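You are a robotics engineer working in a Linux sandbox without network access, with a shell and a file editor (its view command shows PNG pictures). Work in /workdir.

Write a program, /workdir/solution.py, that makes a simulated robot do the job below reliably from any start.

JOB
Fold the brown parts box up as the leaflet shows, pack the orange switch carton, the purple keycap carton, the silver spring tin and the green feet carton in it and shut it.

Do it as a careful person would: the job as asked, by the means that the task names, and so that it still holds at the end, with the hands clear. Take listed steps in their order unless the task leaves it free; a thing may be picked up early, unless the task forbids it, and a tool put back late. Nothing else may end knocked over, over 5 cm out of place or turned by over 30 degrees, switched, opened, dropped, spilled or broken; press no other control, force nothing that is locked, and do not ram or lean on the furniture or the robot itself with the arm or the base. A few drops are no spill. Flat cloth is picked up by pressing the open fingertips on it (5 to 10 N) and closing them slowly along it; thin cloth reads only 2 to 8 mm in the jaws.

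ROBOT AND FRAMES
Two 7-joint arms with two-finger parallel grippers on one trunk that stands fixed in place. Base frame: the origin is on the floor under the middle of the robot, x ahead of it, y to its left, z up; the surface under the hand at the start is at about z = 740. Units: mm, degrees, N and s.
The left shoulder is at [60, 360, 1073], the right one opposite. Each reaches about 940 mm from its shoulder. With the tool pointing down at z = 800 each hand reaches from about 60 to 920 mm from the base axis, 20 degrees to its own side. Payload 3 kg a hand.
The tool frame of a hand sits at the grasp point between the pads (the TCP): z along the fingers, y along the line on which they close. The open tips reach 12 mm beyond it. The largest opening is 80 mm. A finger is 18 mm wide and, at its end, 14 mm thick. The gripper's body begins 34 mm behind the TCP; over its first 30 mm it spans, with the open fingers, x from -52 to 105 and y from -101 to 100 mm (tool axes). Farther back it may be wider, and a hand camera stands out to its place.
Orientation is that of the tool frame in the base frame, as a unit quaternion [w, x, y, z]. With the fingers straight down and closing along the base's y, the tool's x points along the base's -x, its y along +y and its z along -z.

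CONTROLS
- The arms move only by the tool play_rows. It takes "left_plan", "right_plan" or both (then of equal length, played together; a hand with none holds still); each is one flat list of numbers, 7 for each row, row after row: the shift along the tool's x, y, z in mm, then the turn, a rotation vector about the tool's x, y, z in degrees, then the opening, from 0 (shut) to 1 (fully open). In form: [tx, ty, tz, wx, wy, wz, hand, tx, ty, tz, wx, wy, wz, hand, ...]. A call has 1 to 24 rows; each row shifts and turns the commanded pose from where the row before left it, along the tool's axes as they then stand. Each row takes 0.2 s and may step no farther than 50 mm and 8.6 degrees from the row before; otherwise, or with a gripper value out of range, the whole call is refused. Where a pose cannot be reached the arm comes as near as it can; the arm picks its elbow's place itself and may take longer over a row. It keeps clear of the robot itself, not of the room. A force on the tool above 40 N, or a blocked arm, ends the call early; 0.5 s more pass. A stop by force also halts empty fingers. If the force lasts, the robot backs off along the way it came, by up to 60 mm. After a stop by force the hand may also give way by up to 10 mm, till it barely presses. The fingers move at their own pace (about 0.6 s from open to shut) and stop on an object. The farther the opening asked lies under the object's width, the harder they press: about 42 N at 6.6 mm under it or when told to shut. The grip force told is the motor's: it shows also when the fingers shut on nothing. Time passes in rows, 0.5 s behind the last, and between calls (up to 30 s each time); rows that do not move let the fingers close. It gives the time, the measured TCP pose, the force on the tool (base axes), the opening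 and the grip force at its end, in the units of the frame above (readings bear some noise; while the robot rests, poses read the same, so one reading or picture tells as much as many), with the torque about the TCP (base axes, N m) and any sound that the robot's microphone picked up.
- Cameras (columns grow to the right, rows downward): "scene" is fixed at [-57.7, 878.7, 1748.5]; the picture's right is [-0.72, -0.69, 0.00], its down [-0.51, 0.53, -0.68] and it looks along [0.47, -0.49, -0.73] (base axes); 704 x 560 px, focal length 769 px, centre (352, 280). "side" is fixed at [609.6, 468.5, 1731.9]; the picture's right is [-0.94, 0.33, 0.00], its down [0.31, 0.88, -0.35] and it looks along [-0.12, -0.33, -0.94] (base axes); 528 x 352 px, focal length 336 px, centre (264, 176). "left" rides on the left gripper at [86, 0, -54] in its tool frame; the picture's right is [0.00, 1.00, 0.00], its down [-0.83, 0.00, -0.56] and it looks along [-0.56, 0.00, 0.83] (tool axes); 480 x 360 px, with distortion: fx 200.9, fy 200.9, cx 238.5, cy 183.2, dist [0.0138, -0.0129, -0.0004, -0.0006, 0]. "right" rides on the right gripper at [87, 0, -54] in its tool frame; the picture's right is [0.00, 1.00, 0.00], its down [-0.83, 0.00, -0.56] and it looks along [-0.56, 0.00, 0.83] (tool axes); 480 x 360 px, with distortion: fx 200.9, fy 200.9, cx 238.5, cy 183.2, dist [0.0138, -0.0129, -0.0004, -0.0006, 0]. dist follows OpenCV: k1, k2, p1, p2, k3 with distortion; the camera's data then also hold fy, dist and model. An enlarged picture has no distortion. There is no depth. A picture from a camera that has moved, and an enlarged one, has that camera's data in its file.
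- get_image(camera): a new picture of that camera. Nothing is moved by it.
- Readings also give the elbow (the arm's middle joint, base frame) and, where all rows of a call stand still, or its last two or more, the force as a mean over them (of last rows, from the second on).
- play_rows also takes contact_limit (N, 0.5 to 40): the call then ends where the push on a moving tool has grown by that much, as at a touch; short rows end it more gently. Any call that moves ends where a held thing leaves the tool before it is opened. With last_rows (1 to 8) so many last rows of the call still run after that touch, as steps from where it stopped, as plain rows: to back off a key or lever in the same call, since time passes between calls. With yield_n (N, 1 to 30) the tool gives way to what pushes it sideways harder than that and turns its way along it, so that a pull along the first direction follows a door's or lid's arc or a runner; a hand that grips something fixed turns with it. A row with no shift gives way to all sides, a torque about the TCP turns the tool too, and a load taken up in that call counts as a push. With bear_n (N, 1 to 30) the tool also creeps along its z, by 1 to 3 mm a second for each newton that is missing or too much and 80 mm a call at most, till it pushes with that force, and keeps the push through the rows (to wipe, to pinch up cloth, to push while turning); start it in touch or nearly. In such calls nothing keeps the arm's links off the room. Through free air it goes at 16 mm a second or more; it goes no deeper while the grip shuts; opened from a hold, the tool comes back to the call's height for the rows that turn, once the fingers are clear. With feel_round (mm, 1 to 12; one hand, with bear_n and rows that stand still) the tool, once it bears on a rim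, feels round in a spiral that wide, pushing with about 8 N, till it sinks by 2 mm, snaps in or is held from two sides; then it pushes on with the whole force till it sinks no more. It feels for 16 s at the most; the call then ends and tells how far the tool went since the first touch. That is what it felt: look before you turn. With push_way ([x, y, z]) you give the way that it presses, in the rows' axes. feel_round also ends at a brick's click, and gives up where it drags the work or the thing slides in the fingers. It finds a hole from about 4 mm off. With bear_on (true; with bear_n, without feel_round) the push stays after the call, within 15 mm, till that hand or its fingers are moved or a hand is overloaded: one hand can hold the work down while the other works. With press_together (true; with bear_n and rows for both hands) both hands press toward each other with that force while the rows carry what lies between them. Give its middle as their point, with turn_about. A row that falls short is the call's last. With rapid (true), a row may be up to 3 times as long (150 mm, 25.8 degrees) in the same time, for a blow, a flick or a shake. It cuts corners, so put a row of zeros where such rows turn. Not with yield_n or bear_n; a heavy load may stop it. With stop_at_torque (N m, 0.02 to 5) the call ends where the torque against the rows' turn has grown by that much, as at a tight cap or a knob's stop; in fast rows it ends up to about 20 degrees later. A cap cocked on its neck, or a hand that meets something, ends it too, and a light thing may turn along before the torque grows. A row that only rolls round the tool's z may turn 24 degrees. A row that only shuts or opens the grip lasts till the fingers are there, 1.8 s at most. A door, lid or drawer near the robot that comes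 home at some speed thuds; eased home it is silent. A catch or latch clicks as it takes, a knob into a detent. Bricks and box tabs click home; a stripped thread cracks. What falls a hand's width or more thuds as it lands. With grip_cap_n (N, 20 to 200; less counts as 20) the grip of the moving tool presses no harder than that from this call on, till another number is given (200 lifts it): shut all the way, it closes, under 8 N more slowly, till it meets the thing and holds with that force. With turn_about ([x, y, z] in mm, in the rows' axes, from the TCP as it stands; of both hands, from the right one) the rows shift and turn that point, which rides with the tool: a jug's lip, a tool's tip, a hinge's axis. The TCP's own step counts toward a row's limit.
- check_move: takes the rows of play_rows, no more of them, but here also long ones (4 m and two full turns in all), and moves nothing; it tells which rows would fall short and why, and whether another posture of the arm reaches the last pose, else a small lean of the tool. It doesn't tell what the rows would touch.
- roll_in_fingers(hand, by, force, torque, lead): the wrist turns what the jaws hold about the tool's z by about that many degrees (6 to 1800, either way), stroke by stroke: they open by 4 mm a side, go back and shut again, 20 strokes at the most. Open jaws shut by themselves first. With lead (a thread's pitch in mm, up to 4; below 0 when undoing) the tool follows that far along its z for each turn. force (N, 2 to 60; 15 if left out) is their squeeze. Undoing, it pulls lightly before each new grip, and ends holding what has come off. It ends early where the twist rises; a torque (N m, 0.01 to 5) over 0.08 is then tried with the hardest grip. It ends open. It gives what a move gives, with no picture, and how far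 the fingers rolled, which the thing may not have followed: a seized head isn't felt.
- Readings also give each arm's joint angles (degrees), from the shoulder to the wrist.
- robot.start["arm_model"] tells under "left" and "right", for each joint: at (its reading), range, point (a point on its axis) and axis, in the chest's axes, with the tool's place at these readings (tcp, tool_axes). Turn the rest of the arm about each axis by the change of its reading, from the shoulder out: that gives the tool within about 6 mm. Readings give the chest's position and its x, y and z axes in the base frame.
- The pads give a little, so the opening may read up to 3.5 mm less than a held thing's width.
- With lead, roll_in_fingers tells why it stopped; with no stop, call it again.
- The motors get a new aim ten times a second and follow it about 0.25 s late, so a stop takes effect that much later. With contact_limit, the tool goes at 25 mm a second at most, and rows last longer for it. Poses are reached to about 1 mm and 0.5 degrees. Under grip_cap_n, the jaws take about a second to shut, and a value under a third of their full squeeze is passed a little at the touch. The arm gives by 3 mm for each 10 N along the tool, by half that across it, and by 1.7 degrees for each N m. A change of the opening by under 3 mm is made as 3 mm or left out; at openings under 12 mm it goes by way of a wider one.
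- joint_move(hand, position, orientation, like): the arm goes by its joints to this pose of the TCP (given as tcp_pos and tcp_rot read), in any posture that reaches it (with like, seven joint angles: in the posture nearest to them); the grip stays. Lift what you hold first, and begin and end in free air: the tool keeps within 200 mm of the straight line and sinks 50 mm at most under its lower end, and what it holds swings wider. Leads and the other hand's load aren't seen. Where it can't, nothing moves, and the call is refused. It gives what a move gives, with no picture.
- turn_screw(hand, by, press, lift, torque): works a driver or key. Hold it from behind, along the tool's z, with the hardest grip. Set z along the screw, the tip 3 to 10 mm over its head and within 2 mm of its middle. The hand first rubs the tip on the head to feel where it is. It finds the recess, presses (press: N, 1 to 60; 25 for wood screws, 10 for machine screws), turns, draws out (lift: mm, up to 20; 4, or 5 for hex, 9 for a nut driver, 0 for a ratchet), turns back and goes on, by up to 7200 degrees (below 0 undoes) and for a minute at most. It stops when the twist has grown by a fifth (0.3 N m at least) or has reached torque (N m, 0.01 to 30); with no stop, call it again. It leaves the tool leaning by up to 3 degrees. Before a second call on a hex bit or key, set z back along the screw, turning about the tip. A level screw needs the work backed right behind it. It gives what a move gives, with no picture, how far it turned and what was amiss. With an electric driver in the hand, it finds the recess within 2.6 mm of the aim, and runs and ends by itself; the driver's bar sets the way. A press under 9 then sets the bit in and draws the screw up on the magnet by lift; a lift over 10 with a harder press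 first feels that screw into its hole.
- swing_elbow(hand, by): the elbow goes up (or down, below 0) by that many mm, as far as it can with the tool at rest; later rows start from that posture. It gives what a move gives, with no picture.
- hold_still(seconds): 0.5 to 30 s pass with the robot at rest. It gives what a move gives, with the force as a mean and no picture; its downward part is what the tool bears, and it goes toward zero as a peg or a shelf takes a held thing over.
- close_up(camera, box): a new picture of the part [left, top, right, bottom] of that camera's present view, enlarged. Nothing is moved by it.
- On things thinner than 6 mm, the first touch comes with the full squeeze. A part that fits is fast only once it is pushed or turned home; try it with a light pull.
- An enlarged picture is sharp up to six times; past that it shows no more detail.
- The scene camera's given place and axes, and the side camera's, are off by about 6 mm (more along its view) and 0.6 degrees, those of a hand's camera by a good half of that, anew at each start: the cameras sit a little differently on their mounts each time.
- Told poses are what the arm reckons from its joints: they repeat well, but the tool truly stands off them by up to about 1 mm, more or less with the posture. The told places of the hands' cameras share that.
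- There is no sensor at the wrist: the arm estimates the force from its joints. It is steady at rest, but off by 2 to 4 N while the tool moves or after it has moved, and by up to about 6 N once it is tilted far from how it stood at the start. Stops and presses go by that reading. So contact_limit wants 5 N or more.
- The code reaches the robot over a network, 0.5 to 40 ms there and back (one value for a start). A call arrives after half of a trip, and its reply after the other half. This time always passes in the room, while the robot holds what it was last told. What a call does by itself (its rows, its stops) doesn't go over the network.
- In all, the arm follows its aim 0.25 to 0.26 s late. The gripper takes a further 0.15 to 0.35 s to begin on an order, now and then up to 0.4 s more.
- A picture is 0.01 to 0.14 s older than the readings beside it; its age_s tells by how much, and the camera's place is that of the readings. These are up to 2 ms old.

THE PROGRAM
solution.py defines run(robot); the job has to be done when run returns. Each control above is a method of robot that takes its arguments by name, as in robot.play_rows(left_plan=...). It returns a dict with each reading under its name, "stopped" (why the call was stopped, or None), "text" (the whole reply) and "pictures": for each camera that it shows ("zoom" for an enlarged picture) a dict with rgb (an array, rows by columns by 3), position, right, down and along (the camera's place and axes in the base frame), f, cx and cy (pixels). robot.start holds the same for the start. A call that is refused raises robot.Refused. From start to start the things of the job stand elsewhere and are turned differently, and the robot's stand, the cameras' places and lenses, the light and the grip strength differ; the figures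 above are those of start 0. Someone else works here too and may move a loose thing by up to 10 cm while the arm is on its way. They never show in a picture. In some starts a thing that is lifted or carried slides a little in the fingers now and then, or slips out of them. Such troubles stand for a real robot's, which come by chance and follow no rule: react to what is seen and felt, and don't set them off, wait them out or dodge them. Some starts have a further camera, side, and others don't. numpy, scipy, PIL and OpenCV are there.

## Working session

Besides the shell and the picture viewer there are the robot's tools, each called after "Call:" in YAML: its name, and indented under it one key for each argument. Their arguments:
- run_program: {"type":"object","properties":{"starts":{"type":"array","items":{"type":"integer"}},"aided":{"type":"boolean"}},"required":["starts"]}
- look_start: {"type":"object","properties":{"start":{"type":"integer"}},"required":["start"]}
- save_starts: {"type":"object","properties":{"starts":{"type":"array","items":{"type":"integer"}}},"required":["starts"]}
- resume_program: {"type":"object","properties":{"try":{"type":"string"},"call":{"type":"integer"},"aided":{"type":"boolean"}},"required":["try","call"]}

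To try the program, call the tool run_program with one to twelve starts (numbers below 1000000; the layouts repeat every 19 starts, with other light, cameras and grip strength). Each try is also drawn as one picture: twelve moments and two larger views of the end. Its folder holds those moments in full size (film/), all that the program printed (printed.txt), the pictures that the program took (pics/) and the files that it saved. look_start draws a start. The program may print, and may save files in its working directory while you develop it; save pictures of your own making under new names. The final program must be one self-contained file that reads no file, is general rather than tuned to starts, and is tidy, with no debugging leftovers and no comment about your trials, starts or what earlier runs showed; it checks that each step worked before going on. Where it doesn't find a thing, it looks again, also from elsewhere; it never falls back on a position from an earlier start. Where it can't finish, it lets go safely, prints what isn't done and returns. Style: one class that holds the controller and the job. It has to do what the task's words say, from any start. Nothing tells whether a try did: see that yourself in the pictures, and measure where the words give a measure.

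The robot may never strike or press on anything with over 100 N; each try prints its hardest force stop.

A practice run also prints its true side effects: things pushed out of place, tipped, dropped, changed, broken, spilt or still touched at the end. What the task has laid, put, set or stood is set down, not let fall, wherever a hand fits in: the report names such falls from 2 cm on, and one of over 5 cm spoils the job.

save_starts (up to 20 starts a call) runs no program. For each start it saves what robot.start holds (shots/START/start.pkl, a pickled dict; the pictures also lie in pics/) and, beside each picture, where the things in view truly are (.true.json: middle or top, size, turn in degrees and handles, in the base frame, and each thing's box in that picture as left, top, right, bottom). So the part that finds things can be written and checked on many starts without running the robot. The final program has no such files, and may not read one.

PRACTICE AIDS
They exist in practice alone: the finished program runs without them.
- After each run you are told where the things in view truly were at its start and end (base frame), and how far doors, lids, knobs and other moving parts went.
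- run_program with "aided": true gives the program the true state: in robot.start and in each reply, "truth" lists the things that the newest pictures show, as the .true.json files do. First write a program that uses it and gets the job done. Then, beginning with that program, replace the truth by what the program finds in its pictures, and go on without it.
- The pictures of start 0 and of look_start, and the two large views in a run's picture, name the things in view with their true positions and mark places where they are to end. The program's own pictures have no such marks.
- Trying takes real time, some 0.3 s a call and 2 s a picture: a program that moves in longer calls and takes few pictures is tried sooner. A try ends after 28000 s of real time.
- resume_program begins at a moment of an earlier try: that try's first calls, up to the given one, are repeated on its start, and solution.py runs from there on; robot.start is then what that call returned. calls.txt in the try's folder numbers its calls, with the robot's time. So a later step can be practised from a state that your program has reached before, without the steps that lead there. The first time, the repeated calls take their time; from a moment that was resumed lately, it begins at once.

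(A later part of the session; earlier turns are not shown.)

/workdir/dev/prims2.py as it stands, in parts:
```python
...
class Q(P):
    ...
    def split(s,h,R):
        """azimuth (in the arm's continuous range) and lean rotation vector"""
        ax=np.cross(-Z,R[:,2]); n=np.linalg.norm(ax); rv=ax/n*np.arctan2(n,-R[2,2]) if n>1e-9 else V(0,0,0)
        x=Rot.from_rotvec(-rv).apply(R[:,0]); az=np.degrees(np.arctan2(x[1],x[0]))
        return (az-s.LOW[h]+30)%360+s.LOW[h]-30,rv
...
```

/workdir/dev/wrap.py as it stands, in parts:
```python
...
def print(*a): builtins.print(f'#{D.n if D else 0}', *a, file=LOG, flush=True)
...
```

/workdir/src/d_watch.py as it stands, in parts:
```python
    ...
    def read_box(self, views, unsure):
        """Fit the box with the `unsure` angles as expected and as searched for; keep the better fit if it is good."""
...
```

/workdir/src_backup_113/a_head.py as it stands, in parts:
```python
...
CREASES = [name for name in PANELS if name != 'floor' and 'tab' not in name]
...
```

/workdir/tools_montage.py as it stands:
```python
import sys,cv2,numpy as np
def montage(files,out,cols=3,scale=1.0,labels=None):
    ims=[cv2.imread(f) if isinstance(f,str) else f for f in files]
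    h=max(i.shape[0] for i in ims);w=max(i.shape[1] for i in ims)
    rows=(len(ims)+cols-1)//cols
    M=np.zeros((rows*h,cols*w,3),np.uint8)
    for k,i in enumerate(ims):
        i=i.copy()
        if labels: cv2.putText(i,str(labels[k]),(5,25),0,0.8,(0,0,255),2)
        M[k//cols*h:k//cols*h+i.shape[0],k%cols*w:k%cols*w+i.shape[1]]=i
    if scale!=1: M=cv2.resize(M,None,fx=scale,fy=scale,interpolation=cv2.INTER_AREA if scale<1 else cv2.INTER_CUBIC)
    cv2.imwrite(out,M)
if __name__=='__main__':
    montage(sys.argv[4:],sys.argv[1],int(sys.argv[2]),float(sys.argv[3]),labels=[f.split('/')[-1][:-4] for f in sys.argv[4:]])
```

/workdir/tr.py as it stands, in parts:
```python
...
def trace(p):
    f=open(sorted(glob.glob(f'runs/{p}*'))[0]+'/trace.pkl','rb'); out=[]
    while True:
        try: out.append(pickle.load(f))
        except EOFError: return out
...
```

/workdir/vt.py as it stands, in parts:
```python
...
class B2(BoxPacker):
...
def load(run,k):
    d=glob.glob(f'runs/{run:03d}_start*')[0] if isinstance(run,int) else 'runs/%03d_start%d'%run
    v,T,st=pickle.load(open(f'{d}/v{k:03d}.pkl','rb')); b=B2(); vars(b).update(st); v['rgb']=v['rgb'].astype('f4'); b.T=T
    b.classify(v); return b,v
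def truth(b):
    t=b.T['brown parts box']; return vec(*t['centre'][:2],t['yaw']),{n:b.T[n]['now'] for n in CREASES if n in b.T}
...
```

```bash
cd /workdir && cat src/f_pack.py src/g_shut.py; cat m.sh r.sh; cat tmp/q1.py tmp/q2.py tmp/q3.py
```

```text
    # ---------------------------------------------------------------- packing

    def look_down(self, spot, camera):
        self.travel({'right': (vec(*spot[:2], TABLE + 210) + 70 * heading(camera), tool(camera), OPEN)}, 130)
        return self.photograph('right')

    def find_part(self, name):
        """Look for a part where it was last, on the tray, in the box and round about, till it is seen lying flat."""
        spots = [self.tray_middle, self.box[:2], (420, -60), (650, -60), (420, -300), (650, -300)]
        if name in self.seen:
            spots.insert(0, np.clip(self.seen[name][:2], (420, -300), (650, 170)))
        for spot in spots:
            views = [self.look_down(spot, camera) for camera in (180, 270)]
            place = self.search_part(views, name, vec(*spot))
            if place is not None and len(self.missed) < 2:
                return place
            views.append(self.look_down(spot, 360))
            pose = self.search_upset(views, name, vec(*spot))
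            if pose:
                self.lay_out(name, views, *pose)
                raise Setback(f'the {name} first had to be laid out flat')
        raise Impasse(f'the {name} was not found')

    def best_grip(self, name, views, middle, R):
        """The grip from above on a part lying any way that best clears the box and the other parts."""
        places = {part: self.search_part(views, part, middle[:2]) for part in PARTS if part != name}
        solids = self.panels(self.box, self.angle)
        solids += [top_face(part, *place) for part, place in places.items() if place is not None]
        edges = np.vstack([np.linspace(a, b, 40) for solid in solids for a, b in itertools.combinations(solid, 2)])
        spans = list(zip(R.T, PARTS[name].size))
        if not PARTS[name].hues:
            spans += [(heading(azimuth), PARTS[name].size[0]) for azimuth in range(0, 180, 20)]
        point = vec(*middle[:2], max(middle[2] - 3, body(name, middle, R)[:, 2].max() - 33, TABLE + 8))
        choices = []
        for (axis, span), margin in itertools.product(spans, (30, 18, 8)):
            camera = wrap(2 * np.degrees(np.arctan2(-axis[0], axis[1])), 540) / 2
            pose = tip(point, tool(camera), min(OPEN, span + margin))
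            x, y, z = ((edges - pose[0]) @ pose[1]).T
            fingers = (np.abs(x) < 11) & (np.abs(y) < pose[2] / 2 + np.interp(z, (-34, TIP), (26, 15))) & (z < TIP)
            clashes = (fingers | (np.abs(x) < 22) & (np.abs(y) < 102) & (z < -34)).sum()
            repeats = sum(abs(pose[1][:, 1] @ missed[1][:, 1]) > 0.9 for missed in self.missed)
            awkward = 40 * axis[2] ** 2 + 40 / (pose[2] - span) + 2 * (span < 27)
            choices.append((3 * clashes ** 0.5 + 3 * repeats + awkward, pose))
        return min(choices, key=lambda choice: choice[0])[1]

    def lower(self, pose, step=5):
        """Come down to a base-frame pose or till something is touched. Gives the height that is left."""
        self.play({'right': [pose]}, step, may_touch=True, contact_limit=9)
        return self.measured('right')[0][2] - pose[0][2]

    def release(self):
        self.nudge('right', opening=min(OPEN, self.width('right') + 8))
        self.rise('right', 100)

    def lay_out(self, name, views, middle, R):
        """Take a part that stands, leans or is hemmed in to a free spot, and lean it over there if it may stand."""
        tin = not PARTS[name].hues
        grip = self.best_grip(name, views, middle, R)
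        spot = self.free_spot([*views, self.look_down(self.tray_middle, 270)], middle, on_tray=tin)
        self.seen[name] = middle
        self.missed.append(grip)
        self.travel({'right': grip}, 130)
        self.play({'right': [shifted(grip, 35 * Z)]})
        if self.lower(grip) > 7:
            raise Setback(f'the fingers cannot get round the {name}')
        self.nudge('right', opening=0)
        if self.width('right') < 13:
            raise Setback(f'the fingers missed the {name}')
        self.missed, self.seen[name] = [], spot
        if self.width('right') < 27:
            down = tip(spot + 50 * Z, tool(315, 225, 42), 0)
        else:
            down = tip(spot + 7 * Z, tool(315, 135, 48 if tin or abs(R[2, 2]) < 0.7 else 0), 0)
        self.travel({'right': down}, grip[0][2] + 75 - TABLE)
        self.play({'right': [(vec(*down[0][:2], TABLE + 65), down[1], 0)]}, 25)
        self.lower(down, 4)
        self.nudge('right', opening=OPEN)
        self.nudge('right', -50 * down[1][:, 2], step=15)
        self.rise('right', 130)

    def pick(self, name):
        """Come down on a part, looking again on the way, and grip it. Gives the pose of the grip."""
        width = PARTS[name].size[1]
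        self.seen[name] = place = self.find_part(name)
        camera = wrap(2 * (place[2] if PARTS[name].hues else self.box[2]), 540) / 2

        def grip(up=0.0, opening=width + 13):
            turn = wrap(2 * (place[2] - camera)) / 2 if PARTS[name].hues else 0
            return tip((*place[:2], place[3] + 9 + up), tool(camera + turn), opening)

        self.missed.append(grip())
        for up in (85, 30):
            self.travel({'right': grip(up)}, 0)
            self.play({'right': [grip(up)]})
            seen = self.fit_part([self.photograph('right')], name, place)
            if seen is None and len(self.missed) == 1:
                raise Setback(f'the {name} has moved')
            place = place if seen is None else seen
        self.play({'right': [grip(30)]})
        if self.lower(grip()) > 3:
            raise Setback(f'the fingers cannot get round the {name}')
        self.play({'right': [grip(opening=0)]})
        if not self.holds(name):
            raise Setback(f'the fingers missed the {name}')
        self.missed = []
        return grip(opening=0)

    def holds(self, name):
        return -5 < self.width('right') - PARTS[name].size[1] < 2

    def set_down(self, name):
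        """Take the held part over the front wall, at once down to where a fall does no harm, and into its place."""
        (x, y), turn = PARTS[name].place, PARTS[name].turn

        def at(y, up):
            return tip((x, y, CARD + 9 + up), tool(turn), 0)

        self.approach('right', at(-105, 60), 84)
        if not self.holds(name):
            raise Setback(f'the {name} has slipped')
        self.move('right', [at(y - 12, 60), at(y, 58), at(y, 40)])
        left = self.lower(self.to_base(at(y, 6)))
        if left > 5:
            raise Setback(f'something is in the way of the {name}')
        if left < 1.5:
            self.move('right', [at(y, -1)], 2)
        self.release()

    def pack(self, name):
        self.packed.discard(name)
        self.stand_aside('left')
        grip = self.pick(name)
        try:
            self.set_down(name)
        except Setback:
            if self.width('right') > 13:
                self.travel({'right': grip}, 90)
                self.lower(shifted(grip, -5 * Z), 4)
                self.release()
            self.seen[name] = self.measured('right')[0]
            raise
        self.seen[name] = self.own_place(name)
        self.nudge('right', opening=OPEN)
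        place = self.fit_part([self.photograph('right')], name, self.own_place(name))
        if place is not None:
            self.seen[name] = place
            self.packed.add(name)

    def own_place(self, name):
        return vec(*self.at((*PARTS[name].place, 0))[:2], self.box[2] + PARTS[name].turn, TABLE + CARD)

    def is_packed(self, name):
        return name in self.packed and np.linalg.norm(self.seen[name][:2] - self.own_place(name)[:2]) < 8

    # ---------------------------------------------------------------- shutting

    def behind_lid(self, back, lid, along=55, lean=55, depth=3, opening=OPEN):
        """The pose in which the fingertips push on the outside of the lid, so far along it."""
        R, normal = tool(270, 90, lean), vec(0, *circle(back + lid - 90))
        clear = CARD / 2 - depth + max(0, 17.5 * R[:, 0] @ normal)
        return tip(self.on_lid(back, lid, along) - 22 * X + clear * normal, R, opening, x=8.75)

    def before_flap(self, lid, flap, off=1.5):
        """The pose in which the edge of a pad touches the outside of the flap, with the back wall up."""
        angle = 89.5 + lid + flap
        y, z = self.on_lid(89.5, lid)[1:] + 33 * circle(angle) + off * circle(angle - 90)
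        return self.flap_finger(y, max(z, 62))

    @staticmethod
    def flap_finger(y, z):
        return pad((52, y, z), tool(0, 270, 30), 56, 270)

    def raise_lid(self):
        """Hold the front wall down and push back wall and lid over from behind, till the flap hangs over the box."""
        def on_wall(y, z):
            return tip((97, y, z), tool(270, 270, 45), OPEN, x=8.75)

        stations = np.array([(0, 0, 92, 45), (30, 10, 92, 50), (55, 14, 92, 55), (78, 16, 80, 55),
                             (88, 24, 62, 55), (89, 40, 55, 55), (89, 52, 55, 55)])
        back, lid = self.angle['back wall'], self.angle['lid']
        way = [[np.interp(total, stations[:, :2].sum(1), column) for column in stations.T]
               for total in np.arange(141, min(back + lid, 135), -5)[::-1]]
        entry = self.behind_lid(back, lid, *way[0][2:], depth=-8, opening=32)
        entry = shifted(entry, Z * max(0, 24 - entry[0][2]))
        self.approach('right', on_wall(-58, 62), 130)
        self.move('right', [on_wall(-58, 62), on_wall(-58, 54)], 20)
        self.move('right', [on_wall(-58, 45)], 1.5)
        self.hover('left', shifted(entry, 80 * Y), 200)
        self.angle.update({'back wall': 89.5, 'lid': 90, 'lid flap': 90})
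        self.move('left', [shifted(entry, 80 * Y)])
        self.move('left', [entry], 10)
        self.move('left', [self.behind_lid(*station, depth=2, opening=32) for station in way], 12)
        self.move('right', [on_wall(-58, 56), on_wall(-105, 58), on_wall(-140, 100)], 10)

    def shut(self):
        """Bring the lid down while a finger steers the flap in behind the front wall."""
        self.raise_lid()
        self.move('right', [self.flap_finger(-150, 140)])
        self.move('left', [self.behind_lid(89.5, lid) for lid in (56, 60)], 6)
        self.move('right', [self.before_flap(61.5, 60, off) for off in (25, 6)], 15)
        self.move('right', [self.before_flap(61.5, flap) for flap in range(60, 121, 5)], 4)
        way = np.linspace(0, 1, 7)[1:]
        self.play({'right': [self.to_base(self.before_flap(61.5 + 9 * t, 120 - 3 * t)) for t in way],
                   'left': [self.to_base(self.behind_lid(89.5, 60 + 9 * t)) for t in way]}, 6)
        self.move('left', [self.behind_lid(89.5, lid, lean=lean) for lid, lean in ((72, 53), (74, 51))], 4)
        self.move('right', [self.flap_finger(*spot) for spot in ((-48, 62), (-62, 68), (-90, 110), (-160, 140))], 8)
        for lid, lean in ((80, 42), (84, 38), (88, 35), (90, 35)):
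            self.move('left', [self.behind_lid(89.5, lid, lean=lean)], 4)
            if self.lag('left')[2] > 9:
                raise Setback('the flap did not go in')
        self.wait(8)
        self.nudge('left', 20 * Z, step=2)
        self.rise('left', 130)

    # ---------------------------------------------------------------- the job

    def is_shut(self):
        return self.angle['back wall'] > 80 and self.angle['back wall'] + self.angle['lid'] > 174

    def steps(self):
        def checked(what, done, work, tries):
            return what, lambda: self.achieve(what, done, work, tries)

        return [('find the blank', self.survey), ('fold the walls', self.fold_walls),
                ('fold the lid', self.fold_lid),
                *(checked(f'pack the {name}', partial(self.is_packed, name), partial(self.pack, name), 10)
                  for name in PARTS),
                checked('shut the lid', self.is_shut, self.shut, 5)]

    def do_job(self):
        steps = self.steps()
        for k, (_, step) in enumerate(steps):
            try:
                step()
            except (Setback, Impasse, ValueError, cv2.error) as why:
                self.let_go()
                print(f'Stopped: {why}. Not done: {", ".join(what for what, _ in steps[k:])}.')
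                return
        print('The box is folded, packed and shut.')


def run(robot):
    BoxPacker(robot).do_job()
#!/bin/bash
# m.sh "python body of run()"  -> dev build
cat src/*.py dev/wrap.py > solution.py; printf 'def run(robot):\n    %s\n' "$1" >> solution.py; python3 -m py_compile solution.py
#!/bin/bash
# r.sh run call|vN "body" -> dev build resuming with saved state (body is indented here)
cat src/*.py dev/wrap.py > solution.py; printf 'STATE = "%s"\ndef run(robot):\n    d=start(robot, STATE)\n%s\n' "$(python3 st.py $1 $2)" "$(echo "$3" | sed 's/^/    /')" >> solution.py; python3 -m py_compile solution.py
from vt import *
ims=[]
b,v3=load(118,15); v4=load(118,16)[1]; V=[v3,v4]
print({k:round(x) for k,x in b.angle.items()},b.box, truth(load(118,17)[0]))
for a in (90,34):
    b.angle['left lid wing']=a
    for R in ((5,3,3),(12,7,4,3)):
        r=b.fit_box(V,reaches=R); print(a,R,r[0],{k:round(x) for k,x in r[1].items()},r[2])
    for v in V: ims.append(draw(b,v,b.panels(b.box,b.angle)))
montage(ims,'tmp/a.png',2,.75,[15,16,15,16])
print([(a,int(b.mismatch([v3],{'left lid wing':a})),int(b.mismatch([v4],{'left lid wing':a}))) for a in range(0,121,10)])
from vt import *
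b,v3=load(117,3); v4=load(117,4)[1]; V=[v3,v4]
b.box=b.fit_box(V,(15,15,6),(16,10,6,3))[0]; print(b.box)
print([(a,int(b.mismatch([v3],{'back wall':a})),int(b.mismatch([v4],{'back wall':a}))) for a in range(0,121,5)])
for a in (25,30,35,40,45,49):
  for R in ((5,3,3),(14,8,5,3)):
    b.angle['back wall']=a; r=b.fit_box(V,reaches=R); print(a,R,round(r[1]['back wall'],1),r[2])
from vt import *
import sys,os,random
H=np.zeros((2,12,16))
random.seed(1)
files=[f for p in sys.argv[1:] for f in glob.glob(f'runs/{p}*/v*.pkl')]
random.shuffle(files); n=0
for f in files[:500]:
    v,T,st=pickle.load(open(f,'rb')); b=B2(); vars(b).update(st); v['rgb']=v['rgb'].astype('f4'); b.T=T
    if b.box is None or v['eye'][2]<980 or 'brown parts box' not in T or b.packed: continue
    b.classify(v); box,a=truth(b); b.box=box; b.angle.update(a)
    try: box,a,t=b.fit_box([v],(1,1,.3),(5,3,3))
    except Exception: continue
    if t[0]<.85*t[1] or t[1]<100: continue
    b.box=box; b.angle.update(a); n+=1
    m=b.silhouette(v,b.panels(b.box,b.angle))
    inn=(cv2.erode(m,np.ones((5,5)))>0)&~v['hidden']; out=(cv2.dilate(m,np.ones((41,41)))>0)&(cv2.dilate(m,np.ones((7,7)))==0)&~v['hidden']
    r,g,bl=np.moveaxis(cv2.GaussianBlur(v['rgb']/b.white[v['hand']],(0,0),.8),-1,0); w=(r-bl)/(r+g+bl+.05)
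    for i,k in enumerate((inn,out)):
        H[i]+=np.histogram2d(r[k].clip(0,1.199),w[k].clip(0,.319),[np.arange(0,1.21,.1),np.arange(0,.321,.02)])[0]
print(n); np.set_printoptions(linewidth=200)
for i in (0,1):
    print('in' if i==0 else 'out','   ',' '.join(f'{x:5.2f}' for x in np.arange(0,.32,.02)))
    for j,row_ in enumerate(H[i]/n): print(f'r{j/10:.1f}  ',' '.join(f'{x:5.0f}' for x in row_))
```

```bash
cd /workdir && cat dev/wrap.py; cat vt.py; diff src_backup_113/e_fold.py src/e_fold.py
```

```text
# ---- development wrapper
import builtins, pickle, sys, traceback
np.set_printoptions(precision=1, suppress=True, linewidth=200)
LOG = open('log.txt', 'w'); TRACE = open('trace.pkl', 'wb')
def print(*a): builtins.print(f'#{D.n if D else 0}', *a, file=LOG, flush=True)
D = None
def short(n): return ''.join(w[0] for w in n.split()) if ' ' in n else n
class Dev(BoxPacker):
    keys = (); n = 0; k = 0; carrying = None; step = ''
    def pick(s, name):
        s.carrying = None; r = super().pick(name); s.carrying = name; return r
    def achieve(s, what, *a, **k):
        s.step = what; super().achieve(what, *a, **k)
    def call(s, control, **a):
        s.n += 1; r = super().call(control, **a)
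        if r.get('heard'): print('HEARD', r['heard'])
        odd = [k for k in r if k not in s.robot.start and k not in ('heard', 'truth', 'stopped') and k not in s.keys and control != 'check_move']
        odd = [k for k in odd if 'joints allow' not in k and 'stopped in' not in k and 'mean' not in k and k != 'taken']
        if odd: s.keys = (*s.keys, *odd); print('KEY', [(k, str(r[k])[:150]) for k in odd])
        f = sys._getframe(1); who = []
        while f: who.append(f.f_code.co_name); f = f.f_back
        pickle.dump(dict(n=s.n, control=control, args=a, who=[w for w in who if w not in ('call', 'play', 'move', 'nudge', 'travel')][:3], aim=dict(s.aim), box=s.box,
                         reply={k: v for k, v in r.items() if k not in ('pictures', 'truth', 'text')}, text=r['text'][:1500] if control != 'get_image' else ''), TRACE); TRACE.flush()
        if control == 'get_image':
            for t in r.get('truth', []):
                name = t['name'].replace('brown parts box ', ''); old = s.T.get(name)
                if old and 'now' not in t and 'brown' not in t['name'] and np.linalg.norm(vec(*t['centre']) - old['centre']) > 12 and (t['name'] != s.carrying or t.get('tilt', 0) % 180 > 3) and t['name'] not in s.packed: print('MOVED', name[:6], vec(*old['centre']), vec(*t['centre']), t.get('yaw'), t.get('tilt'))
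                s.T[name] = t
        return r
    def true_box(s):
        b = s.T.get('brown parts box')
        if not b: return vec(0, 0, 0), {}
        return vec(*b['centre'][:2], b['yaw']), {n: s.T[n]['now'] for n in CREASES if n in s.T}
    def photograph(s, hand):
        v = super().photograph(hand); s.k += 1; s.last_k = s.k
        keep = {k: (v[k].round().astype('u1') if k == 'rgb' else v[k]) for k in ('hand', 'K', 'eye', 'axes', 'rgb', 'hidden')}
        pickle.dump((keep, s.T, s.state()), open(f'v{s.k:03d}.pkl', 'wb'))
        return v
    def state(s): return {k: v for k, v in vars(s).items() if k not in ('robot', 'readings', 'T', 'tried')}
    def report(s, t):
        b, a = s.true_box(); e = s.box - b; e[2] = wrap(e[2])
        ch = [f"{short(n)}={a[n]:.0f}" + (f"/{s.angle[n]:.0f}" if abs(a[n] - s.angle[n]) > 5 else '') for n in a if abs(a[n] - s.shown.get(n, 0)) > 6 or abs(a[n] - s.angle[n]) > 10]
        s.shown = {**s.shown, **a}
        odd = np.abs(e).max() > 3 or s.tal[0] < .8 * s.tal[1]
        if odd or ch or not s.step.startswith('pack'): print(f"v{s.k} {short(s.step or t)} {s.box.round().astype(int).tolist()}".replace(', ', ','), f'ERR {e} {s.tal}' if odd else '', *ch)
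    def fit_box(s, *a, **k):
        r = super().fit_box(*a, **k); s.tal = r[2]; s.fitted = r[0]; return r
    def survey(s):
        super().survey(); s.report('survey'); pickle.dump({k: getattr(s, k) for k in KEEP}, open(f's{s.n}.pkl', 'wb')); print('table', s.edge, s.leaflet, s.tray, s.tray_middle)
    def inspect(s, *a):
        super().inspect(*a); s.report('insp')
        pickle.dump({k: getattr(s, k) for k in KEEP}, open(f's{s.n}.pkl', 'wb'))
    def approach(s, hand, *a, **k):
        u = s.untouched; s.fitted = s.box
        try: super().approach(hand, *a, **k)
        finally:
            d = s.fitted - s.box if u else 0
            if u and (s.tal[0] < .6 * s.tal[1] or np.linalg.norm(d) > 2.7): print('  appr', hand[0], f'v{s.k}', d, s.tal)
    def pinch(s, hand, *a, **k):
        try: super().pinch(hand, *a, **k)
        finally:
            if VERB: print('  pinch', hand[0], s.width(hand), s.lag(hand))
    def lift_edge(s, r):
        print('  lift', r.worker[0], short(r.name), *r[2:]) if len(s.tried) < 2 or [t.name for t in s.tried].count(r.name) > 1 or r.worker not in r.name else 0; super().lift_edge(r)
    def play(s, ways, *a, **k):
        super().play(ways, *a, **k)
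        for h in ways:
            if VERB > 1:
                T = {x['name'].replace('brown parts box ', ''): x for c in CAMS for x in s.robot.get_image(camera=c).get('truth', [])}
                b = T.get('brown parts box')
                print(h[0], s.to_box(s.aim[h])[0] + TIP * s.to_box(s.aim[h])[1][:, 2], 'lag', s.lag(h), s.width(h), *[f"{short(n)}={T[n]['now']:.1f}" for n in WATCH if n in T], tabpos(T), *([vec(*b['centre'], b['yaw'], b['tilt']).astype(int)] if b and BOX else []))
            p, R, _ = s.measured(h); e = np.linalg.norm(rotvec(R.T @ s.aim[h][1])); d = p - s.aim[h][0]
            if e > 2.5 or np.linalg.norm(d[:2]) > 7 or not -5 < d[2] < 14: print('  OFF', h[0], sys._getframe(2).f_code.co_name, d, f'{e:.1f}')
KEEP = ('box', 'angle', 'mount', 'white', 'edge', 'leaflet', 'tray', 'tray_middle', 'packed', 'locked', 'aim')
def tabpos(T):
    if not all(n in T and n in WATCH for n in ('front wall', 'wall top', 'inner wall')): return ''
    a = np.cumsum([T[n]['now'] for n in ('front wall', 'wall top', 'inner wall')])
    return 'tab %.2f %.2f' % tuple(vec(-61.5, 1.5) + sum(l * circle(180 - x) for l, x in zip((49.3, 6.7, 48.3), a)))
BOX = 0; VERB = 0; CAMS = (); WATCH = ()
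def verb(watch=(), cams=('right',)): globals().update(VERB=2, WATCH=watch, CAMS=cams if watch else ())
def start(robot, state=None):
    global D
    D = Dev(robot); D.T = {}; D.shown = {}; D.tal = (1, 1)
    if state: vars(D).update(pickle.loads(__import__('base64').b64decode(state))); D.tried = []
    return D
def peek(d, t=''):
    r = d.robot.get_image(camera='scene'); T = {x['name'].replace('brown parts box ', ''): x for x in r.get('truth', [])}
    b = T.get('brown parts box', {})
    print('PEEK', t, b.get('centre'), b.get('yaw'), b.get('tilt'), *[f"{short(n)}={T[n]['now']:.0f}" for n in ('back wall', 'lid', 'lid flap', 'left lid wing', 'right lid wing') if n in T])

def true_part(s, name):
    t = s.T.get(name)
    return vec(*t['centre'][:2], t['yaw'] + (0 if name[0] == 'o' else 90), t['foot_top_z'][0]), t.get('tilt')
def fit_part(s, views, name, place):
    r = BoxPacker.fit_part(s, views, name, place)
    if name in s.T and not getattr(s, 'quiet', 0):
        t, tilt = true_part(s, name); e = (vec(*place) if r is None else r) - t; e[2] = wrap(2 * e[2]) / 2 * (name[0] != 's')
        if r is None or np.abs(e).max() > 2.5 or tilt % 180: print(f'  part {name[:3]} v{s.k}', 'NONE' if r is None else '', e, f'tilt {tilt}' if tilt else '')
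    return r
Dev.fit_part = fit_part

def named(letter): return next(n for n in PARTS if n[0] == letter)
def drop(d, letter, where, height, lean=0, toward=0, shots=(), turn=None):
    """pick a part and let it fall at where(part's place)"""
    name = named(letter); d.untouched = False; d.stand_aside('left'); g = d.pick(name); d.carrying = None
    xy = np.asarray(where(g[0][:2]), float)[:2]; az = d.wrist('right', g)[0]
    if lean > 55:
        d.nudge('right', opening=d.width('right') + 12); d.play({'right': [(g[0] + 2 * Z, tool(az, az, 20), d.aim['right'][2])]}); d.nudge('right', opening=0)
    az = az if turn is None else turn; pose = vec(*xy, TABLE + height), tool(az, az + toward, lean), 0
    d.travel({'right': pose}, 110); d.play({'right': [pose]}, 20); d.nudge('right', opening=OPEN); d.nudge('right', -50 * pose[1][:, 2]); d.rise('right', 150)
    for c in shots:
        d.travel({'right': (vec(xy[0] + 20, xy[1] - 15, TABLE + 210) + 70 * heading(c), tool(c), OPEN)}, 130); d.photograph('right')
    if not shots: d.photograph('right')
    t = d.T[name]; print('DROP', letter, f'v{d.k}', t['centre'], t['yaw'], t['tilt'])
def at_part(d, letter, off): return lambda p: vec(*d.T[named(letter)]['centre'][:2]) + off
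S4 = (360, 270, 180, 90)
def search_upset(s, views, name, near):
    r = BoxPacker.search_upset(s, views, name, near); t = s.T[name]
    print(f'  upset {name[:3]} v{s.k}', *([r[0] - t['centre'], 'tilt %.0f/%d' % (np.degrees(np.arccos(abs(r[1][2, 2]))), t['tilt'])] if r else ['NONE']))
    return r
def best_grip(s, name, *a):
    s.quiet = True; g = BoxPacker.best_grip(s, name, *a); s.quiet = False; print('  grip', round(s.wrist('right', g)[0]), g[2], 'z', round(g[0][2] - 752)); return g
def search_part(s, views, name, near):
    q = getattr(s, 'quiet', 0); s.quiet = True; r = BoxPacker.search_part(s, views, name, near); s.quiet = q
    if not q and name in s.T:
        t, tilt = true_part(s, name)
        if r is None or tilt % 180 or np.abs((r - t)[[0, 1, 3]]).max() > 3: print(f'  flat {name[:3]} v{s.k}', 'NONE' if r is None else (r - t)[[0, 1, 3]], f'tilt {tilt}')
    return r
Dev.search_upset = search_upset; Dev.best_grip = best_grip; Dev.search_part = search_part
def packed(d, letter):
    name = named(letter); d.packed.discard(name); d.seen[name] = d.measured('right')[0]; d.missed = []
    try: d.achieve('pack ' + letter, lambda: d.is_packed(name), partial(d.pack, name), 6)
    except Impasse as e: print('IMPASSE', e)
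    t = d.T[name]; print('END', letter, d.to_box((vec(*t['centre']), np.eye(3), 0))[0], t['tilt'])
"""offline vision test helpers"""
import json,glob,pickle,numpy as np,cv2,time
np.set_printoptions(precision=1,suppress=True,linewidth=200)
exec(''.join(open(f).read() for f in sorted(glob.glob('src/*.py'))))
class Fake:
    class Refused(Exception): pass
    def __init__(s,st): s.start=st
    def get_image(s,camera): return s.start
def draw(b,v,solids,scale=2,cover=None):
    im=cv2.resize(v['rgb'].clip(0,255).astype('u1')[...,::-1].copy(),None,fx=scale,fy=scale,interpolation=cv2.INTER_CUBIC)
    im[cv2.resize(v['hidden'].astype('u1'),None,fx=scale,fy=scale)>0]//=2
    sp,n=b.outline(v,solids,v.get('cover',v['hidden'])); px=b.project(v,sp@np.vstack(solids)); m=b.edges(v[cover or 'plain'],px,n,3)
    for p,e in zip(px,m): cv2.circle(im,tuple(np.round(((p+.5)*scale-.5)*8).astype(int)),10,(0,255,0) if abs(e)<1.5 else (0,0,255),-1,shift=3)
    return im
from tools_montage import montage
class B2(BoxPacker):
    def __init__(s): pass
def load(run,k):
    d=glob.glob(f'runs/{run:03d}_start*')[0] if isinstance(run,int) else 'runs/%03d_start%d'%run
    v,T,st=pickle.load(open(f'{d}/v{k:03d}.pkl','rb')); b=B2(); vars(b).update(st); v['rgb']=v['rgb'].astype('f4'); b.T=T
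    b.classify(v); return b,v
def truth(b):
    t=b.T['brown parts box']; return vec(*t['centre'][:2],t['yaw']),{n:b.T[n]['now'] for n in CREASES if n in b.T}
def show(run,ks,cols=2,sc=.75,fit=True):
    ims=[]
    for k in ks:
        b,v=load(run,k)
        if fit: b.box,a,t=b.fit_box([v],(1,1,.3),(5,3,3)); b.angle.update(a)
        ims.append(draw(b,v,b.panels(b.box,b.angle)))
    montage(ims,'tmp/a.png',cols,sc,list(ks))
def crop_part(b,v,solid,sc=5,r=42):
    c=b.project(v,solid.mean(0)).round().astype(int); P=100
    a=draw(b,v,[solid],sc,'ground'); a=cv2.copyMakeBorder(a,*[P*sc]*4,0)[(c[1]+P-r)*sc:(c[1]+P+r)*sc,(c[0]+P-r)*sc:(c[0]+P+r)*sc]
    g=cv2.resize((255*v['ground']).clip(0,255).astype('u1'),None,fx=sc,fy=sc,interpolation=0); g=cv2.copyMakeBorder(g,*[P*sc]*4,0)[(c[1]+P-r)*sc:(c[1]+P+r)*sc,(c[0]+P-r)*sc:(c[0]+P+r)*sc]
    return np.hstack([a,cv2.cvtColor(g,cv2.COLOR_GRAY2BGR)])
_fit=BoxPacker.fit
def fit(s,*a,**k):
    r=_fit(s,*a,**k); s.last_fit=r[0]; return r
BoxPacker.fit=fit
168c168
<         y = min(role.y, 170) if x < 50 else role.y
---
>         y = min(role.y, 170)
351,353c351,354
<     def crease_flap(self):
<         """Tip the box so that the flap is in the air, take it between the fingers and turn it over."""
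<         grip, nose = self.on_front(), vec(0, -63, 0)
---
>     def fold_back_wall(self, peak):
>         """Tip the box over its back crease by `peak` for a while, bearing down so that the crease stays put."""
>         grip = shifted(self.on_side(-1, 89, y=36, lean=-35), 7 * Z)
>         crease = PANELS['back wall'][1]
355,356c356,358
<         def tipped(t, point):
<             return nose + rot(X, 50 * t) @ (point - nose) + 75 * min(1, 1.3 * t) * Z
---
>         def tipped(angle, push=1):
>             by = push * np.interp(angle, (3, 20), (0, 7)) * Z
>             return crease + rot(X, -angle) @ (grip[0] - crease) - by, rot(X, -angle) @ grip[1], 0
358,359c360,366
<         def carry(t):
<             return tipped(t, grip[0]), rot(X, 50 * t) @ grip[1], 0
---
>         self.stand_aside('right')
>         self.pinch('left', grip)
>         self.angle['back wall'] = 0.55 * peak - 10
>         self.move('left', [tipped(angle) for angle in np.arange(5, peak + 1, 5)])
>         self.wait(4)
>         self.move('left', [tipped(angle, 0) for angle in np.arange(peak - 5, -1, -5)])
>         self.unpinch('left')
361,362c368,371
<         def bite(t, lid, flap, opening=0, back=0, span=161):
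<             crease = tipped(t, vec(-45, 61.5, 1.5)) + span * vec(0, *circle(lid))
---
>     def crease_flap(self):
>         """Take the flap between the fingers and turn it over, while swinging the lid open by it."""
>         def bite(lid, flap, opening=0, back=0):
>             crease = vec(-45, 61.5, 1.5) + 161 * vec(0, *circle(lid))
365,366c374,375
<         lid = 47.5 + self.angle['back wall'] + 0.7 * self.angle['lid']
<         flap = 47 + sum(self.angle[name] for name in ('back wall', 'lid', 'lid flap'))
---
>         lid = self.angle['back wall'] + 0.7 * self.angle['lid']
>         flap = sum(self.angle[name] for name in ('back wall', 'lid', 'lid flap'))
368,374c377,380
<         self.pinch('right', grip, 10, 40)
<         self.angle.update({'back wall': 11, 'lid': 7, 'lid flap': 60})
<         self.move('right', [carry(t) for t in np.linspace(0, 1, 12)[1:]], 20)
<         way = np.linspace(1, 0, 14)[1:]
<         self.hover('left', bite(1, lid, flap, OPEN, 70, 162), 330)
<         self.move('left', [bite(1, lid, flap, OPEN, back, 162) for back in (70, 0)], 20)
<         self.move('left', [bite(1, lid, flap, span=162)])
---
>         self.pinch('right', self.on_front(), 10, 40)
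>         self.hover('left', bite(lid, flap, OPEN, 70), 230)
>         self.move('left', [bite(lid, flap, OPEN, back) for back in (70, 0)], 20)
>         self.move('left', [bite(lid, flap)])
376,378d381
<             self.move('left', [bite(1, lid, flap, OPEN, back, 162) for back in (0, 0, 0, 70)])
<             self.stand_aside('left')
<             self.move('right', [carry(t) for t in way], 20)
380,383c383,384
<         self.play({'right': [self.to_base(carry(t)) for t in way],
<                    'left': [self.to_base(bite(t, 62 + (lid - 62) * t, 90 + (flap - 90) * t)) for t in way]}, 48)
<         self.wait(4)
<         self.move('left', [bite(0, a, np.interp(a, [8, 25], [115, 90])) for a in np.linspace(58, 8, 14)])
---
>         self.angle.update({'back wall': 15, 'lid': 0, 'lid flap': 60})
>         self.move('left', [bite(*angles) for angles in np.linspace((lid, flap), (8, 110), 16)[1:]])
385c386
<         self.move('left', [bite(0, a, np.interp(a, [8, 16], [115, 80])) for a in np.linspace(9, 16, 6)])
---
>         self.move('left', [bite(*angles) for angles in np.linspace((8, 110), (16, 78), 7)[1:]])
399,401c400,401
<     def fold(self):
<         def standing(*names, least):
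<             return lambda: all(self.angle[name] > least for name in names)
---
>     def standing(self, *names, least):
>         return lambda: all(self.angle[name] > least for name in names)
403,404c403,405
<         def bring(place, slide):
<             self.achieve('slide the box into place', lambda: self.is_at(place), lambda: slide(place))
---
>     def bring(self, place):
>         slide = self.slide_by_front if self.locked else self.slide_by_side
>         self.achieve('slide the box into place', partial(self.is_at, place), partial(slide, place))
405a407
>     def fold_walls(self):
411,412c413,414
<             bring(place, self.slide_by_side)
<             self.achieve(f'raise the {name}', standing(name, least=70), lambda: self.stand_up([name]))
---
>             self.bring(place)
>             self.achieve(f'raise the {name}', self.standing(name, least=70), partial(self.stand_up, [name]))
414,418c416,420
<             bring(place, self.slide_by_side)
<             self.achieve(f'fold the {side} ears in', standing(f'{side} front ear', f'{side} back ear', least=64),
<                          lambda: self.fold_ears(side))
<         self.achieve('start the front wall', standing('front wall', least=22), self.start_front_wall)
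<         bring(place, self.slide_by_side)
---
>             self.bring(place)
>             self.achieve(f'fold the {side} ears in', self.standing(f'{side} front ear', f'{side} back ear', least=64),
>                          partial(self.fold_ears, side))
>         self.achieve('start the front wall', self.standing('front wall', least=22), self.start_front_wall)
>         self.bring(place)
419a422,427
> 
>     def fold_lid(self):
>         across = vec(max(500, self.edge + 140), max(150, self.tray + 135), -25)
>         self.bring(across)
>         self.achieve('fold the back wall', self.standing('back wall', least=30), partial(self.fold_back_wall, 95))
>         self.achieve('fold the flap', self.standing('lid flap', least=40), self.crease_flap)
421,425c429,434
<             bring(vec(max(455, self.edge + 85), max(180, self.tray + 175), -90), self.slide_by_front)
<             self.achieve(f'raise the {name}', standing(name, least=84), lambda: self.stand_up([name]))
<         bring(vec(max(500, self.edge + 140), max(150, self.tray + 135), -25), self.slide_by_front)
<         self.achieve('crease the flap', standing('lid flap', least=40), self.crease_flap)
<         self.achieve('seat the tabs', standing('wall top', least=85), self.seat_tabs)
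---
>             self.bring(vec(max(455, self.edge + 85), max(180, self.tray + 175), -90))
>             self.achieve(f'raise the {name}', self.standing(name, least=84), partial(self.stand_up, [name]))
>         self.bring(across)
>         self.achieve('lift the lid off the table', self.standing('back wall', least=12),
>                      partial(self.fold_back_wall, 55))
>         self.achieve('seat the tabs', self.standing('wall top', least=85), self.seat_tabs)
```

```bash
cd /workdir && ls tmp | tr '\n' ' '; echo; ls runs | tail -70 | tr '\n' ' '; nproc; cat ed.py st.py
```

```text
a.png arms.py arms2.py arms3.py arms4.py arms5.py b.png body.py body.txt body1.txt c1.py c2.py c3.py c4.py chain.py e.py e1.py e2.py e3.py e4.py e5.py e6.py e7.py e8.py e9.py el.py fw.py g.py ik.py j.py k.py leaf.png lint.py log.txt m.png m1.png m2.png m3.png pinc.py q1.py q2.py q3.py rect.png roles.py roles2.py roles3.py s.py sol.py t1.py touch.py touch2.py touch3.py v.py w.py 
097_start111 097_start131 097_start135 097_start164 097_start184 097_start19 097_start193 097_start39 097_start64 097_start90 098_start90 099_start90 100_start90 101_start90 102_start1007 102_start1008 102_start1009 102_start1010 102_start1011 102_start1012 102_start1013 102_start1014 102_start1015 102_start1016 103_start64 104_start1009 104_start2005 104_start2006 104_start2007 104_start2008 104_start2009 104_start2010 104_start2011 104_start2012 104_start2013 105_start3012 105_start3013 105_start3014 105_start3015 105_start3016 105_start3017 105_start3018 105_start3019 105_start3020 105_start3021 106_start3017 106_start3018 107_start3018 108_start3018 109_start3018 110_start3018 111_start3018 112_start2008 113_start4000 113_start4001 113_start4002 113_start4003 113_start4004 113_start4005 113_start4006 113_start4007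 113_start4008 113_start4009 114_start2008 114_start3018 114_start4008 115_start3018 116_start3018 117_start3018 118_start3018 2
import glob
def sub(*pairs):
    for old,new in zip(pairs[::2],pairs[1::2]):
        hits=[f for f in sorted(glob.glob('/workdir/src/*.py'))+['/workdir/dev/wrap.py'] if old in open(f).read()]
        assert len(hits)==1 and open(hits[0]).read().count(old)==1,(len(hits),old)
        s=open(hits[0]).read(); open(hits[0],'w').write(s.replace(old,new))
import sys,glob,pickle,base64,os
d=sorted(glob.glob(f'runs/{sys.argv[1]}*'))[0]; a=sys.argv[2]
if a[0]=='v':
    k=int(a[1:]); st=pickle.load(open(f'{d}/v{k+1:03d}.pkl','rb'))[2]; st['aim']=pickle.load(open(f'{d}/v{k:03d}.pkl','rb'))[2]['aim']
    st={k:st[k] for k in ('box','angle','mount','white','edge','leaflet','tray','tray_middle','packed','locked','aim')}
else:
    n=max(int(os.path.basename(f)[1:-4]) for f in glob.glob(f'{d}/s[0-9]*.pkl') if int(os.path.basename(f)[1:-4])<=int(a))
    st=pickle.load(open(f'{d}/s{n}.pkl','rb'))
    if n!=int(a):
        from tr import trace
        c=[c for c in trace(sys.argv[1]) if c['n']==int(a)][0]; st.update(aim=c['aim'],box=c['box'])
print(base64.b64encode(pickle.dumps(st)).decode())
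```

```bash
cd /workdir && cat > tmp/q4.py <<'EOF'
"""re-run read_box on stored inspection pairs with different card thresholds"""
from vt import *
import sys,os
from tr import trace
TH=[float(x) for x in sys.argv[1].split(',')]
def classify(b,view,th):
    red, green, blue = np.moveaxis(view['rgb'] / b.white[view['hand']], -1, 0)
    view['plain'] = ((blue - 0.62 * red) / 0.38).astype(np.float32)
    red, green, blue = (cv2.GaussianBlur(c, (0, 0), 0.8) for c in (red, green, blue))
    warmth = (red - blue) / (red + green + blue + 0.05)
    view['card'] = (warmth > th) & (warmth < 0.33) & (green < red) & (green > blue) & (red > 0.12)
    view['cover'] = view['hidden'] | (np.maximum(red, blue) < 0.4) & ~view['card']
tot={th:[] for th in TH}
for d in [d for p in sys.argv[2:] for d in sorted(glob.glob(f'runs/{p}*'))]:
    if not os.path.exists(d+'/trace.pkl'): continue
    T=trace(os.path.basename(d)); k=0; prev=None; pend=[]
    for c in T:
        if c['control']!='get_image': continue
        k+=1
        if 'look' in c['who'] and 'inspect' in c['who'] or c['who'][:3]==['photograph','<listcomp>','look']:
            pend.append(k)
    pairs=[(a,b_) for a,b_ in zip(pend[::2],pend[1::2]) if b_==a+1]
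    for a,c in pairs:
        try: va,_,_=pickle.load(open(f'{d}/v{a:03d}.pkl','rb')); vb,Tr,st=pickle.load(open(f'{d}/v{c:03d}.pkl','rb'))
        except Exception: continue
        if st['box'] is None or 'brown parts box' not in Tr: continue
        worked=[n for n in CREASES if prev and st['angle'][n]!=prev[n] and n not in st['locked']] 
        try: prev=pickle.load(open(f'{d}/v{c+1:03d}.pkl','rb'))[2]['angle']
        except Exception: pass
        worked=[n for n in CREASES if n not in st['locked'] and st['angle'][n]==round(st['angle'][n],1) and st['angle'][n]>0]
        if not worked: continue
        out=[]
        for th in TH:
            b=B2(); vars(b).update(pickle.loads(pickle.dumps(st))); b.T=Tr; V=[dict(v,rgb=v['rgb'].astype('f4')) for v in (va,vb)]
            for v in V: classify(b,v,th)
            good=b.read_box(V,worked); box,ta=truth(b)
            e={n:b.angle[n]-ta[n] for n in worked if n in ta}
            w=max(e,key=lambda n:abs(e[n])) if e else None
            out.append((good,w,e.get(w,0),np.abs(b.box[:2]-box[:2]).max())); tot[th].append((good,abs(e.get(w,0)),out[-1][3]))
        if any(not o[0] or abs(o[2])>7 or o[3]>3 for o in out): print(d[5:],a,*[f'| {int(o[0])} {o[1]} {o[2]:.0f} d{o[3]:.1f}' for o in out],flush=True)
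for th in TH:
    A=np.array(tot[th],float); print(th,len(A),'good',A[:,0].sum(),'mean err',A[:,1].mean().round(2),'>7',(A[:,1]>7).sum(),'pos',A[:,2].mean().round(2))
EOF
time PYTHONPATH=$PYTHONPATH:. python3 tmp/q4.py 0.065,0.09,0.105,0.12 116 117 118 115 114
```

```text
Traceback (most recent call last):
  File "/workdir/tmp/q4.py", line 42, in <module>
    A=np.array(tot[th],float); print(th,len(A),'good',A[:,0].sum(),'mean err',A[:,1].mean().round(2),'>7',(A[:,1]>7).sum(),'pos',A[:,2].mean().round(2))
                                                      ~^^^^^
IndexError: too many indices for array: array is 1-dimensional, but 2 were indexed

real	0m0.596s
user	0m0.699s
sys	0m0.082s
```

```bash
cd /workdir && cat tr.py; python3 -c "
from tr import trace
for c in trace('118_start3018'):
    if c['control']=='get_image': print(c['n'],c['who'],c['args'])
"
```

```text
"""tr.py run_dir_prefix from to : per-call trace"""
import sys,glob,pickle,numpy as np
from scipy.spatial.transform import Rotation as Rot
np.set_printoptions(precision=1,suppress=True,linewidth=200)
def trace(p):
    f=open(sorted(glob.glob(f'runs/{p}*'))[0]+'/trace.pkl','rb'); out=[]
    while True:
        try: out.append(pickle.load(f))
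        except EOFError: return out
def line(c):
    r=c['reply']; s=f"#{c['n']} {c['who'][0]}"
    if c['control']!='play_rows': s+=' '+c['control']
    b=c['box'] if c['box'] is not None else np.zeros(3); B=Rot.from_euler('z',-b[2],degrees=True).as_matrix()
    for h in('left','right'):
        if h+'_plan' in c['args'] and c['control']=='play_rows':
            p,R,o=c['aim'][h]; t=B@(p+12*R[:,2]-[b[0],b[1],740])
            s+=f" {h[0]}{len(c['args'][h+'_plan'])//7} {t.round()} lag{B@(np.array(r[h+'_tcp_pos'])-p)} w{r[h+'_gripper_width']} F{(B@np.array(r[h+'_wrist_force'])).round()}"
    for k in r:
        if k in('stopped','heard') and r[k] or 'reach' in k: s+=f' {k}:{str(r[k])[:70]}'
    import re
    return re.sub(r'\.(?=[ \]])','',re.sub(' +',' ',s)).replace('[ ','[').replace(' ]',']')
if __name__=='__main__':
    for c in trace(sys.argv[1]):
        if int(sys.argv[2])<=c['n']<=int(sys.argv[3]) and c['control']!='get_image':
            print(line(c))
            if len(sys.argv)>4: print(c['text'])
4 ['photograph', 'photograph', 'approach'] {'camera': 'left'}
5 ['photograph', 'photograph', 'approach'] {'camera': 'right'}
16 ['photograph', 'photograph', 'look'] {'camera': 'left'}
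17 ['photograph', 'photograph', 'look'] {'camera': 'right'}
22 ['photograph', 'photograph', 'approach'] {'camera': 'left'}
23 ['photograph', 'photograph', 'approach'] {'camera': 'right'}
39 ['photograph', 'photograph', 'look'] {'camera': 'left'}
40 ['photograph', 'photograph', 'look'] {'camera': 'right'}
45 ['photograph', 'photograph', 'approach'] {'camera': 'left'}
46 ['photograph', 'photograph', 'approach'] {'camera': 'right'}
56 ['photograph', 'photograph', 'look'] {'camera': 'left'}
57 ['photograph', 'photograph', 'look'] {'camera': 'right'}
64 ['photograph', 'photograph', 'approach'] {'camera': 'left'}
65 ['photograph', 'photograph', 'approach'] {'camera': 'right'}
98 ['photograph', 'photograph', 'look'] {'camera': 'left'}
99 ['photograph', 'photograph', 'look'] {'camera': 'right'}
106 ['photograph', 'photograph', 'approach'] {'camera': 'left'}
107 ['photograph', 'photograph', 'approach'] {'camera': 'right'}
121 ['photograph', 'photograph', 'look'] {'camera': 'left'}
122 ['photograph', 'photograph', 'look'] {'camera': 'right'}
129 ['photograph', 'photograph', 'approach'] {'camera': 'left'}
130 ['photograph', 'photograph', 'approach'] {'camera': 'right'}
144 ['photograph', 'photograph', 'look'] {'camera': 'left'}
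145 ['photograph', 'photograph', 'look'] {'camera': 'right'}
152 ['photograph', 'photograph', 'approach'] {'camera': 'left'}
153 ['photograph', 'photograph', 'approach'] {'camera': 'right'}
167 ['photograph', 'photograph', 'look'] {'camera': 'left'}
168 ['photograph', 'photograph', 'look'] {'camera': 'right'}
```

```bash
cd /workdir && python3 - <<'EOF'
s=open('tmp/q4.py').read()
s=s.replace("if 'look' in c['who'] and 'inspect' in c['who'] or c['who'][:3]==['photograph','<listcomp>','look']:","if 'look' in c['who']:")
open('tmp/q4.py','w').write(s)
EOF
time PYTHONPATH=$PYTHONPATH:. python3 tmp/q4.py 0.065,0.09,0.105,0.12 116 117 118 115 114
```

```text
118_start3018 15 | 1 left lid wing -38 d0.2 | 1 left lid wing 0 d0.3 | 1 left lid wing 2 d0.3 | 1 left lid wing 2 d0.3
118_start3018 19 | 1 left lid wing -59 d0.2 | 1 left lid wing -0 d0.3 | 1 left lid wing 4 d0.3 | 1 left lid wing 4 d0.3
118_start3018 23 | 1 left lid wing -61 d0.6 | 1 left lid wing 2 d0.6 | 1 left lid wing 2 d0.6 | 1 left lid wing 4 d0.6
118_start3018 27 | 1 left lid wing -62 d0.2 | 1 left lid wing 0 d0.3 | 1 left lid wing 0 d0.3 | 1 left lid wing 4 d0.2
115_start3018 3 | 1 back wall 25 d0.3 | 1 back wall 21 d0.4 | 1 back wall 24 d0.3 | 1 back wall 22 d0.3
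115_start3018 5 | 1 back wall 26 d0.4 | 1 back wall 22 d0.3 | 1 back wall 24 d0.4 | 1 back wall 24 d0.5
115_start3018 7 | 1 back wall 21 d0.5 | 1 back wall 22 d0.6 | 1 lid flap 34 d0.7 | 1 back wall 23 d0.7
114_start2008 31 | 1 front wall 32 d1.1 | 1 front wall 32 d1.1 | 1 front wall 32 d1.1 | 1 front wall 32 d1.1
114_start3018 31 | 1 front wall 29 d1.0 | 1 front wall 29 d1.0 | 1 front wall 29 d0.9 | 1 front wall 29 d0.9
0.065 24 good 24.0 mean err 15.48 >7 9 pos 0.55
0.09 24 good 24.0 mean err 6.8 >7 5 pos 0.56
0.105 24 good 24.0 mean err 7.57 >7 5 pos 0.56
0.12 24 good 24.0 mean err 7.36 >7 5 pos 0.57
real	0m38.431s
user	0m37.902s
sys	0m0.210s
```

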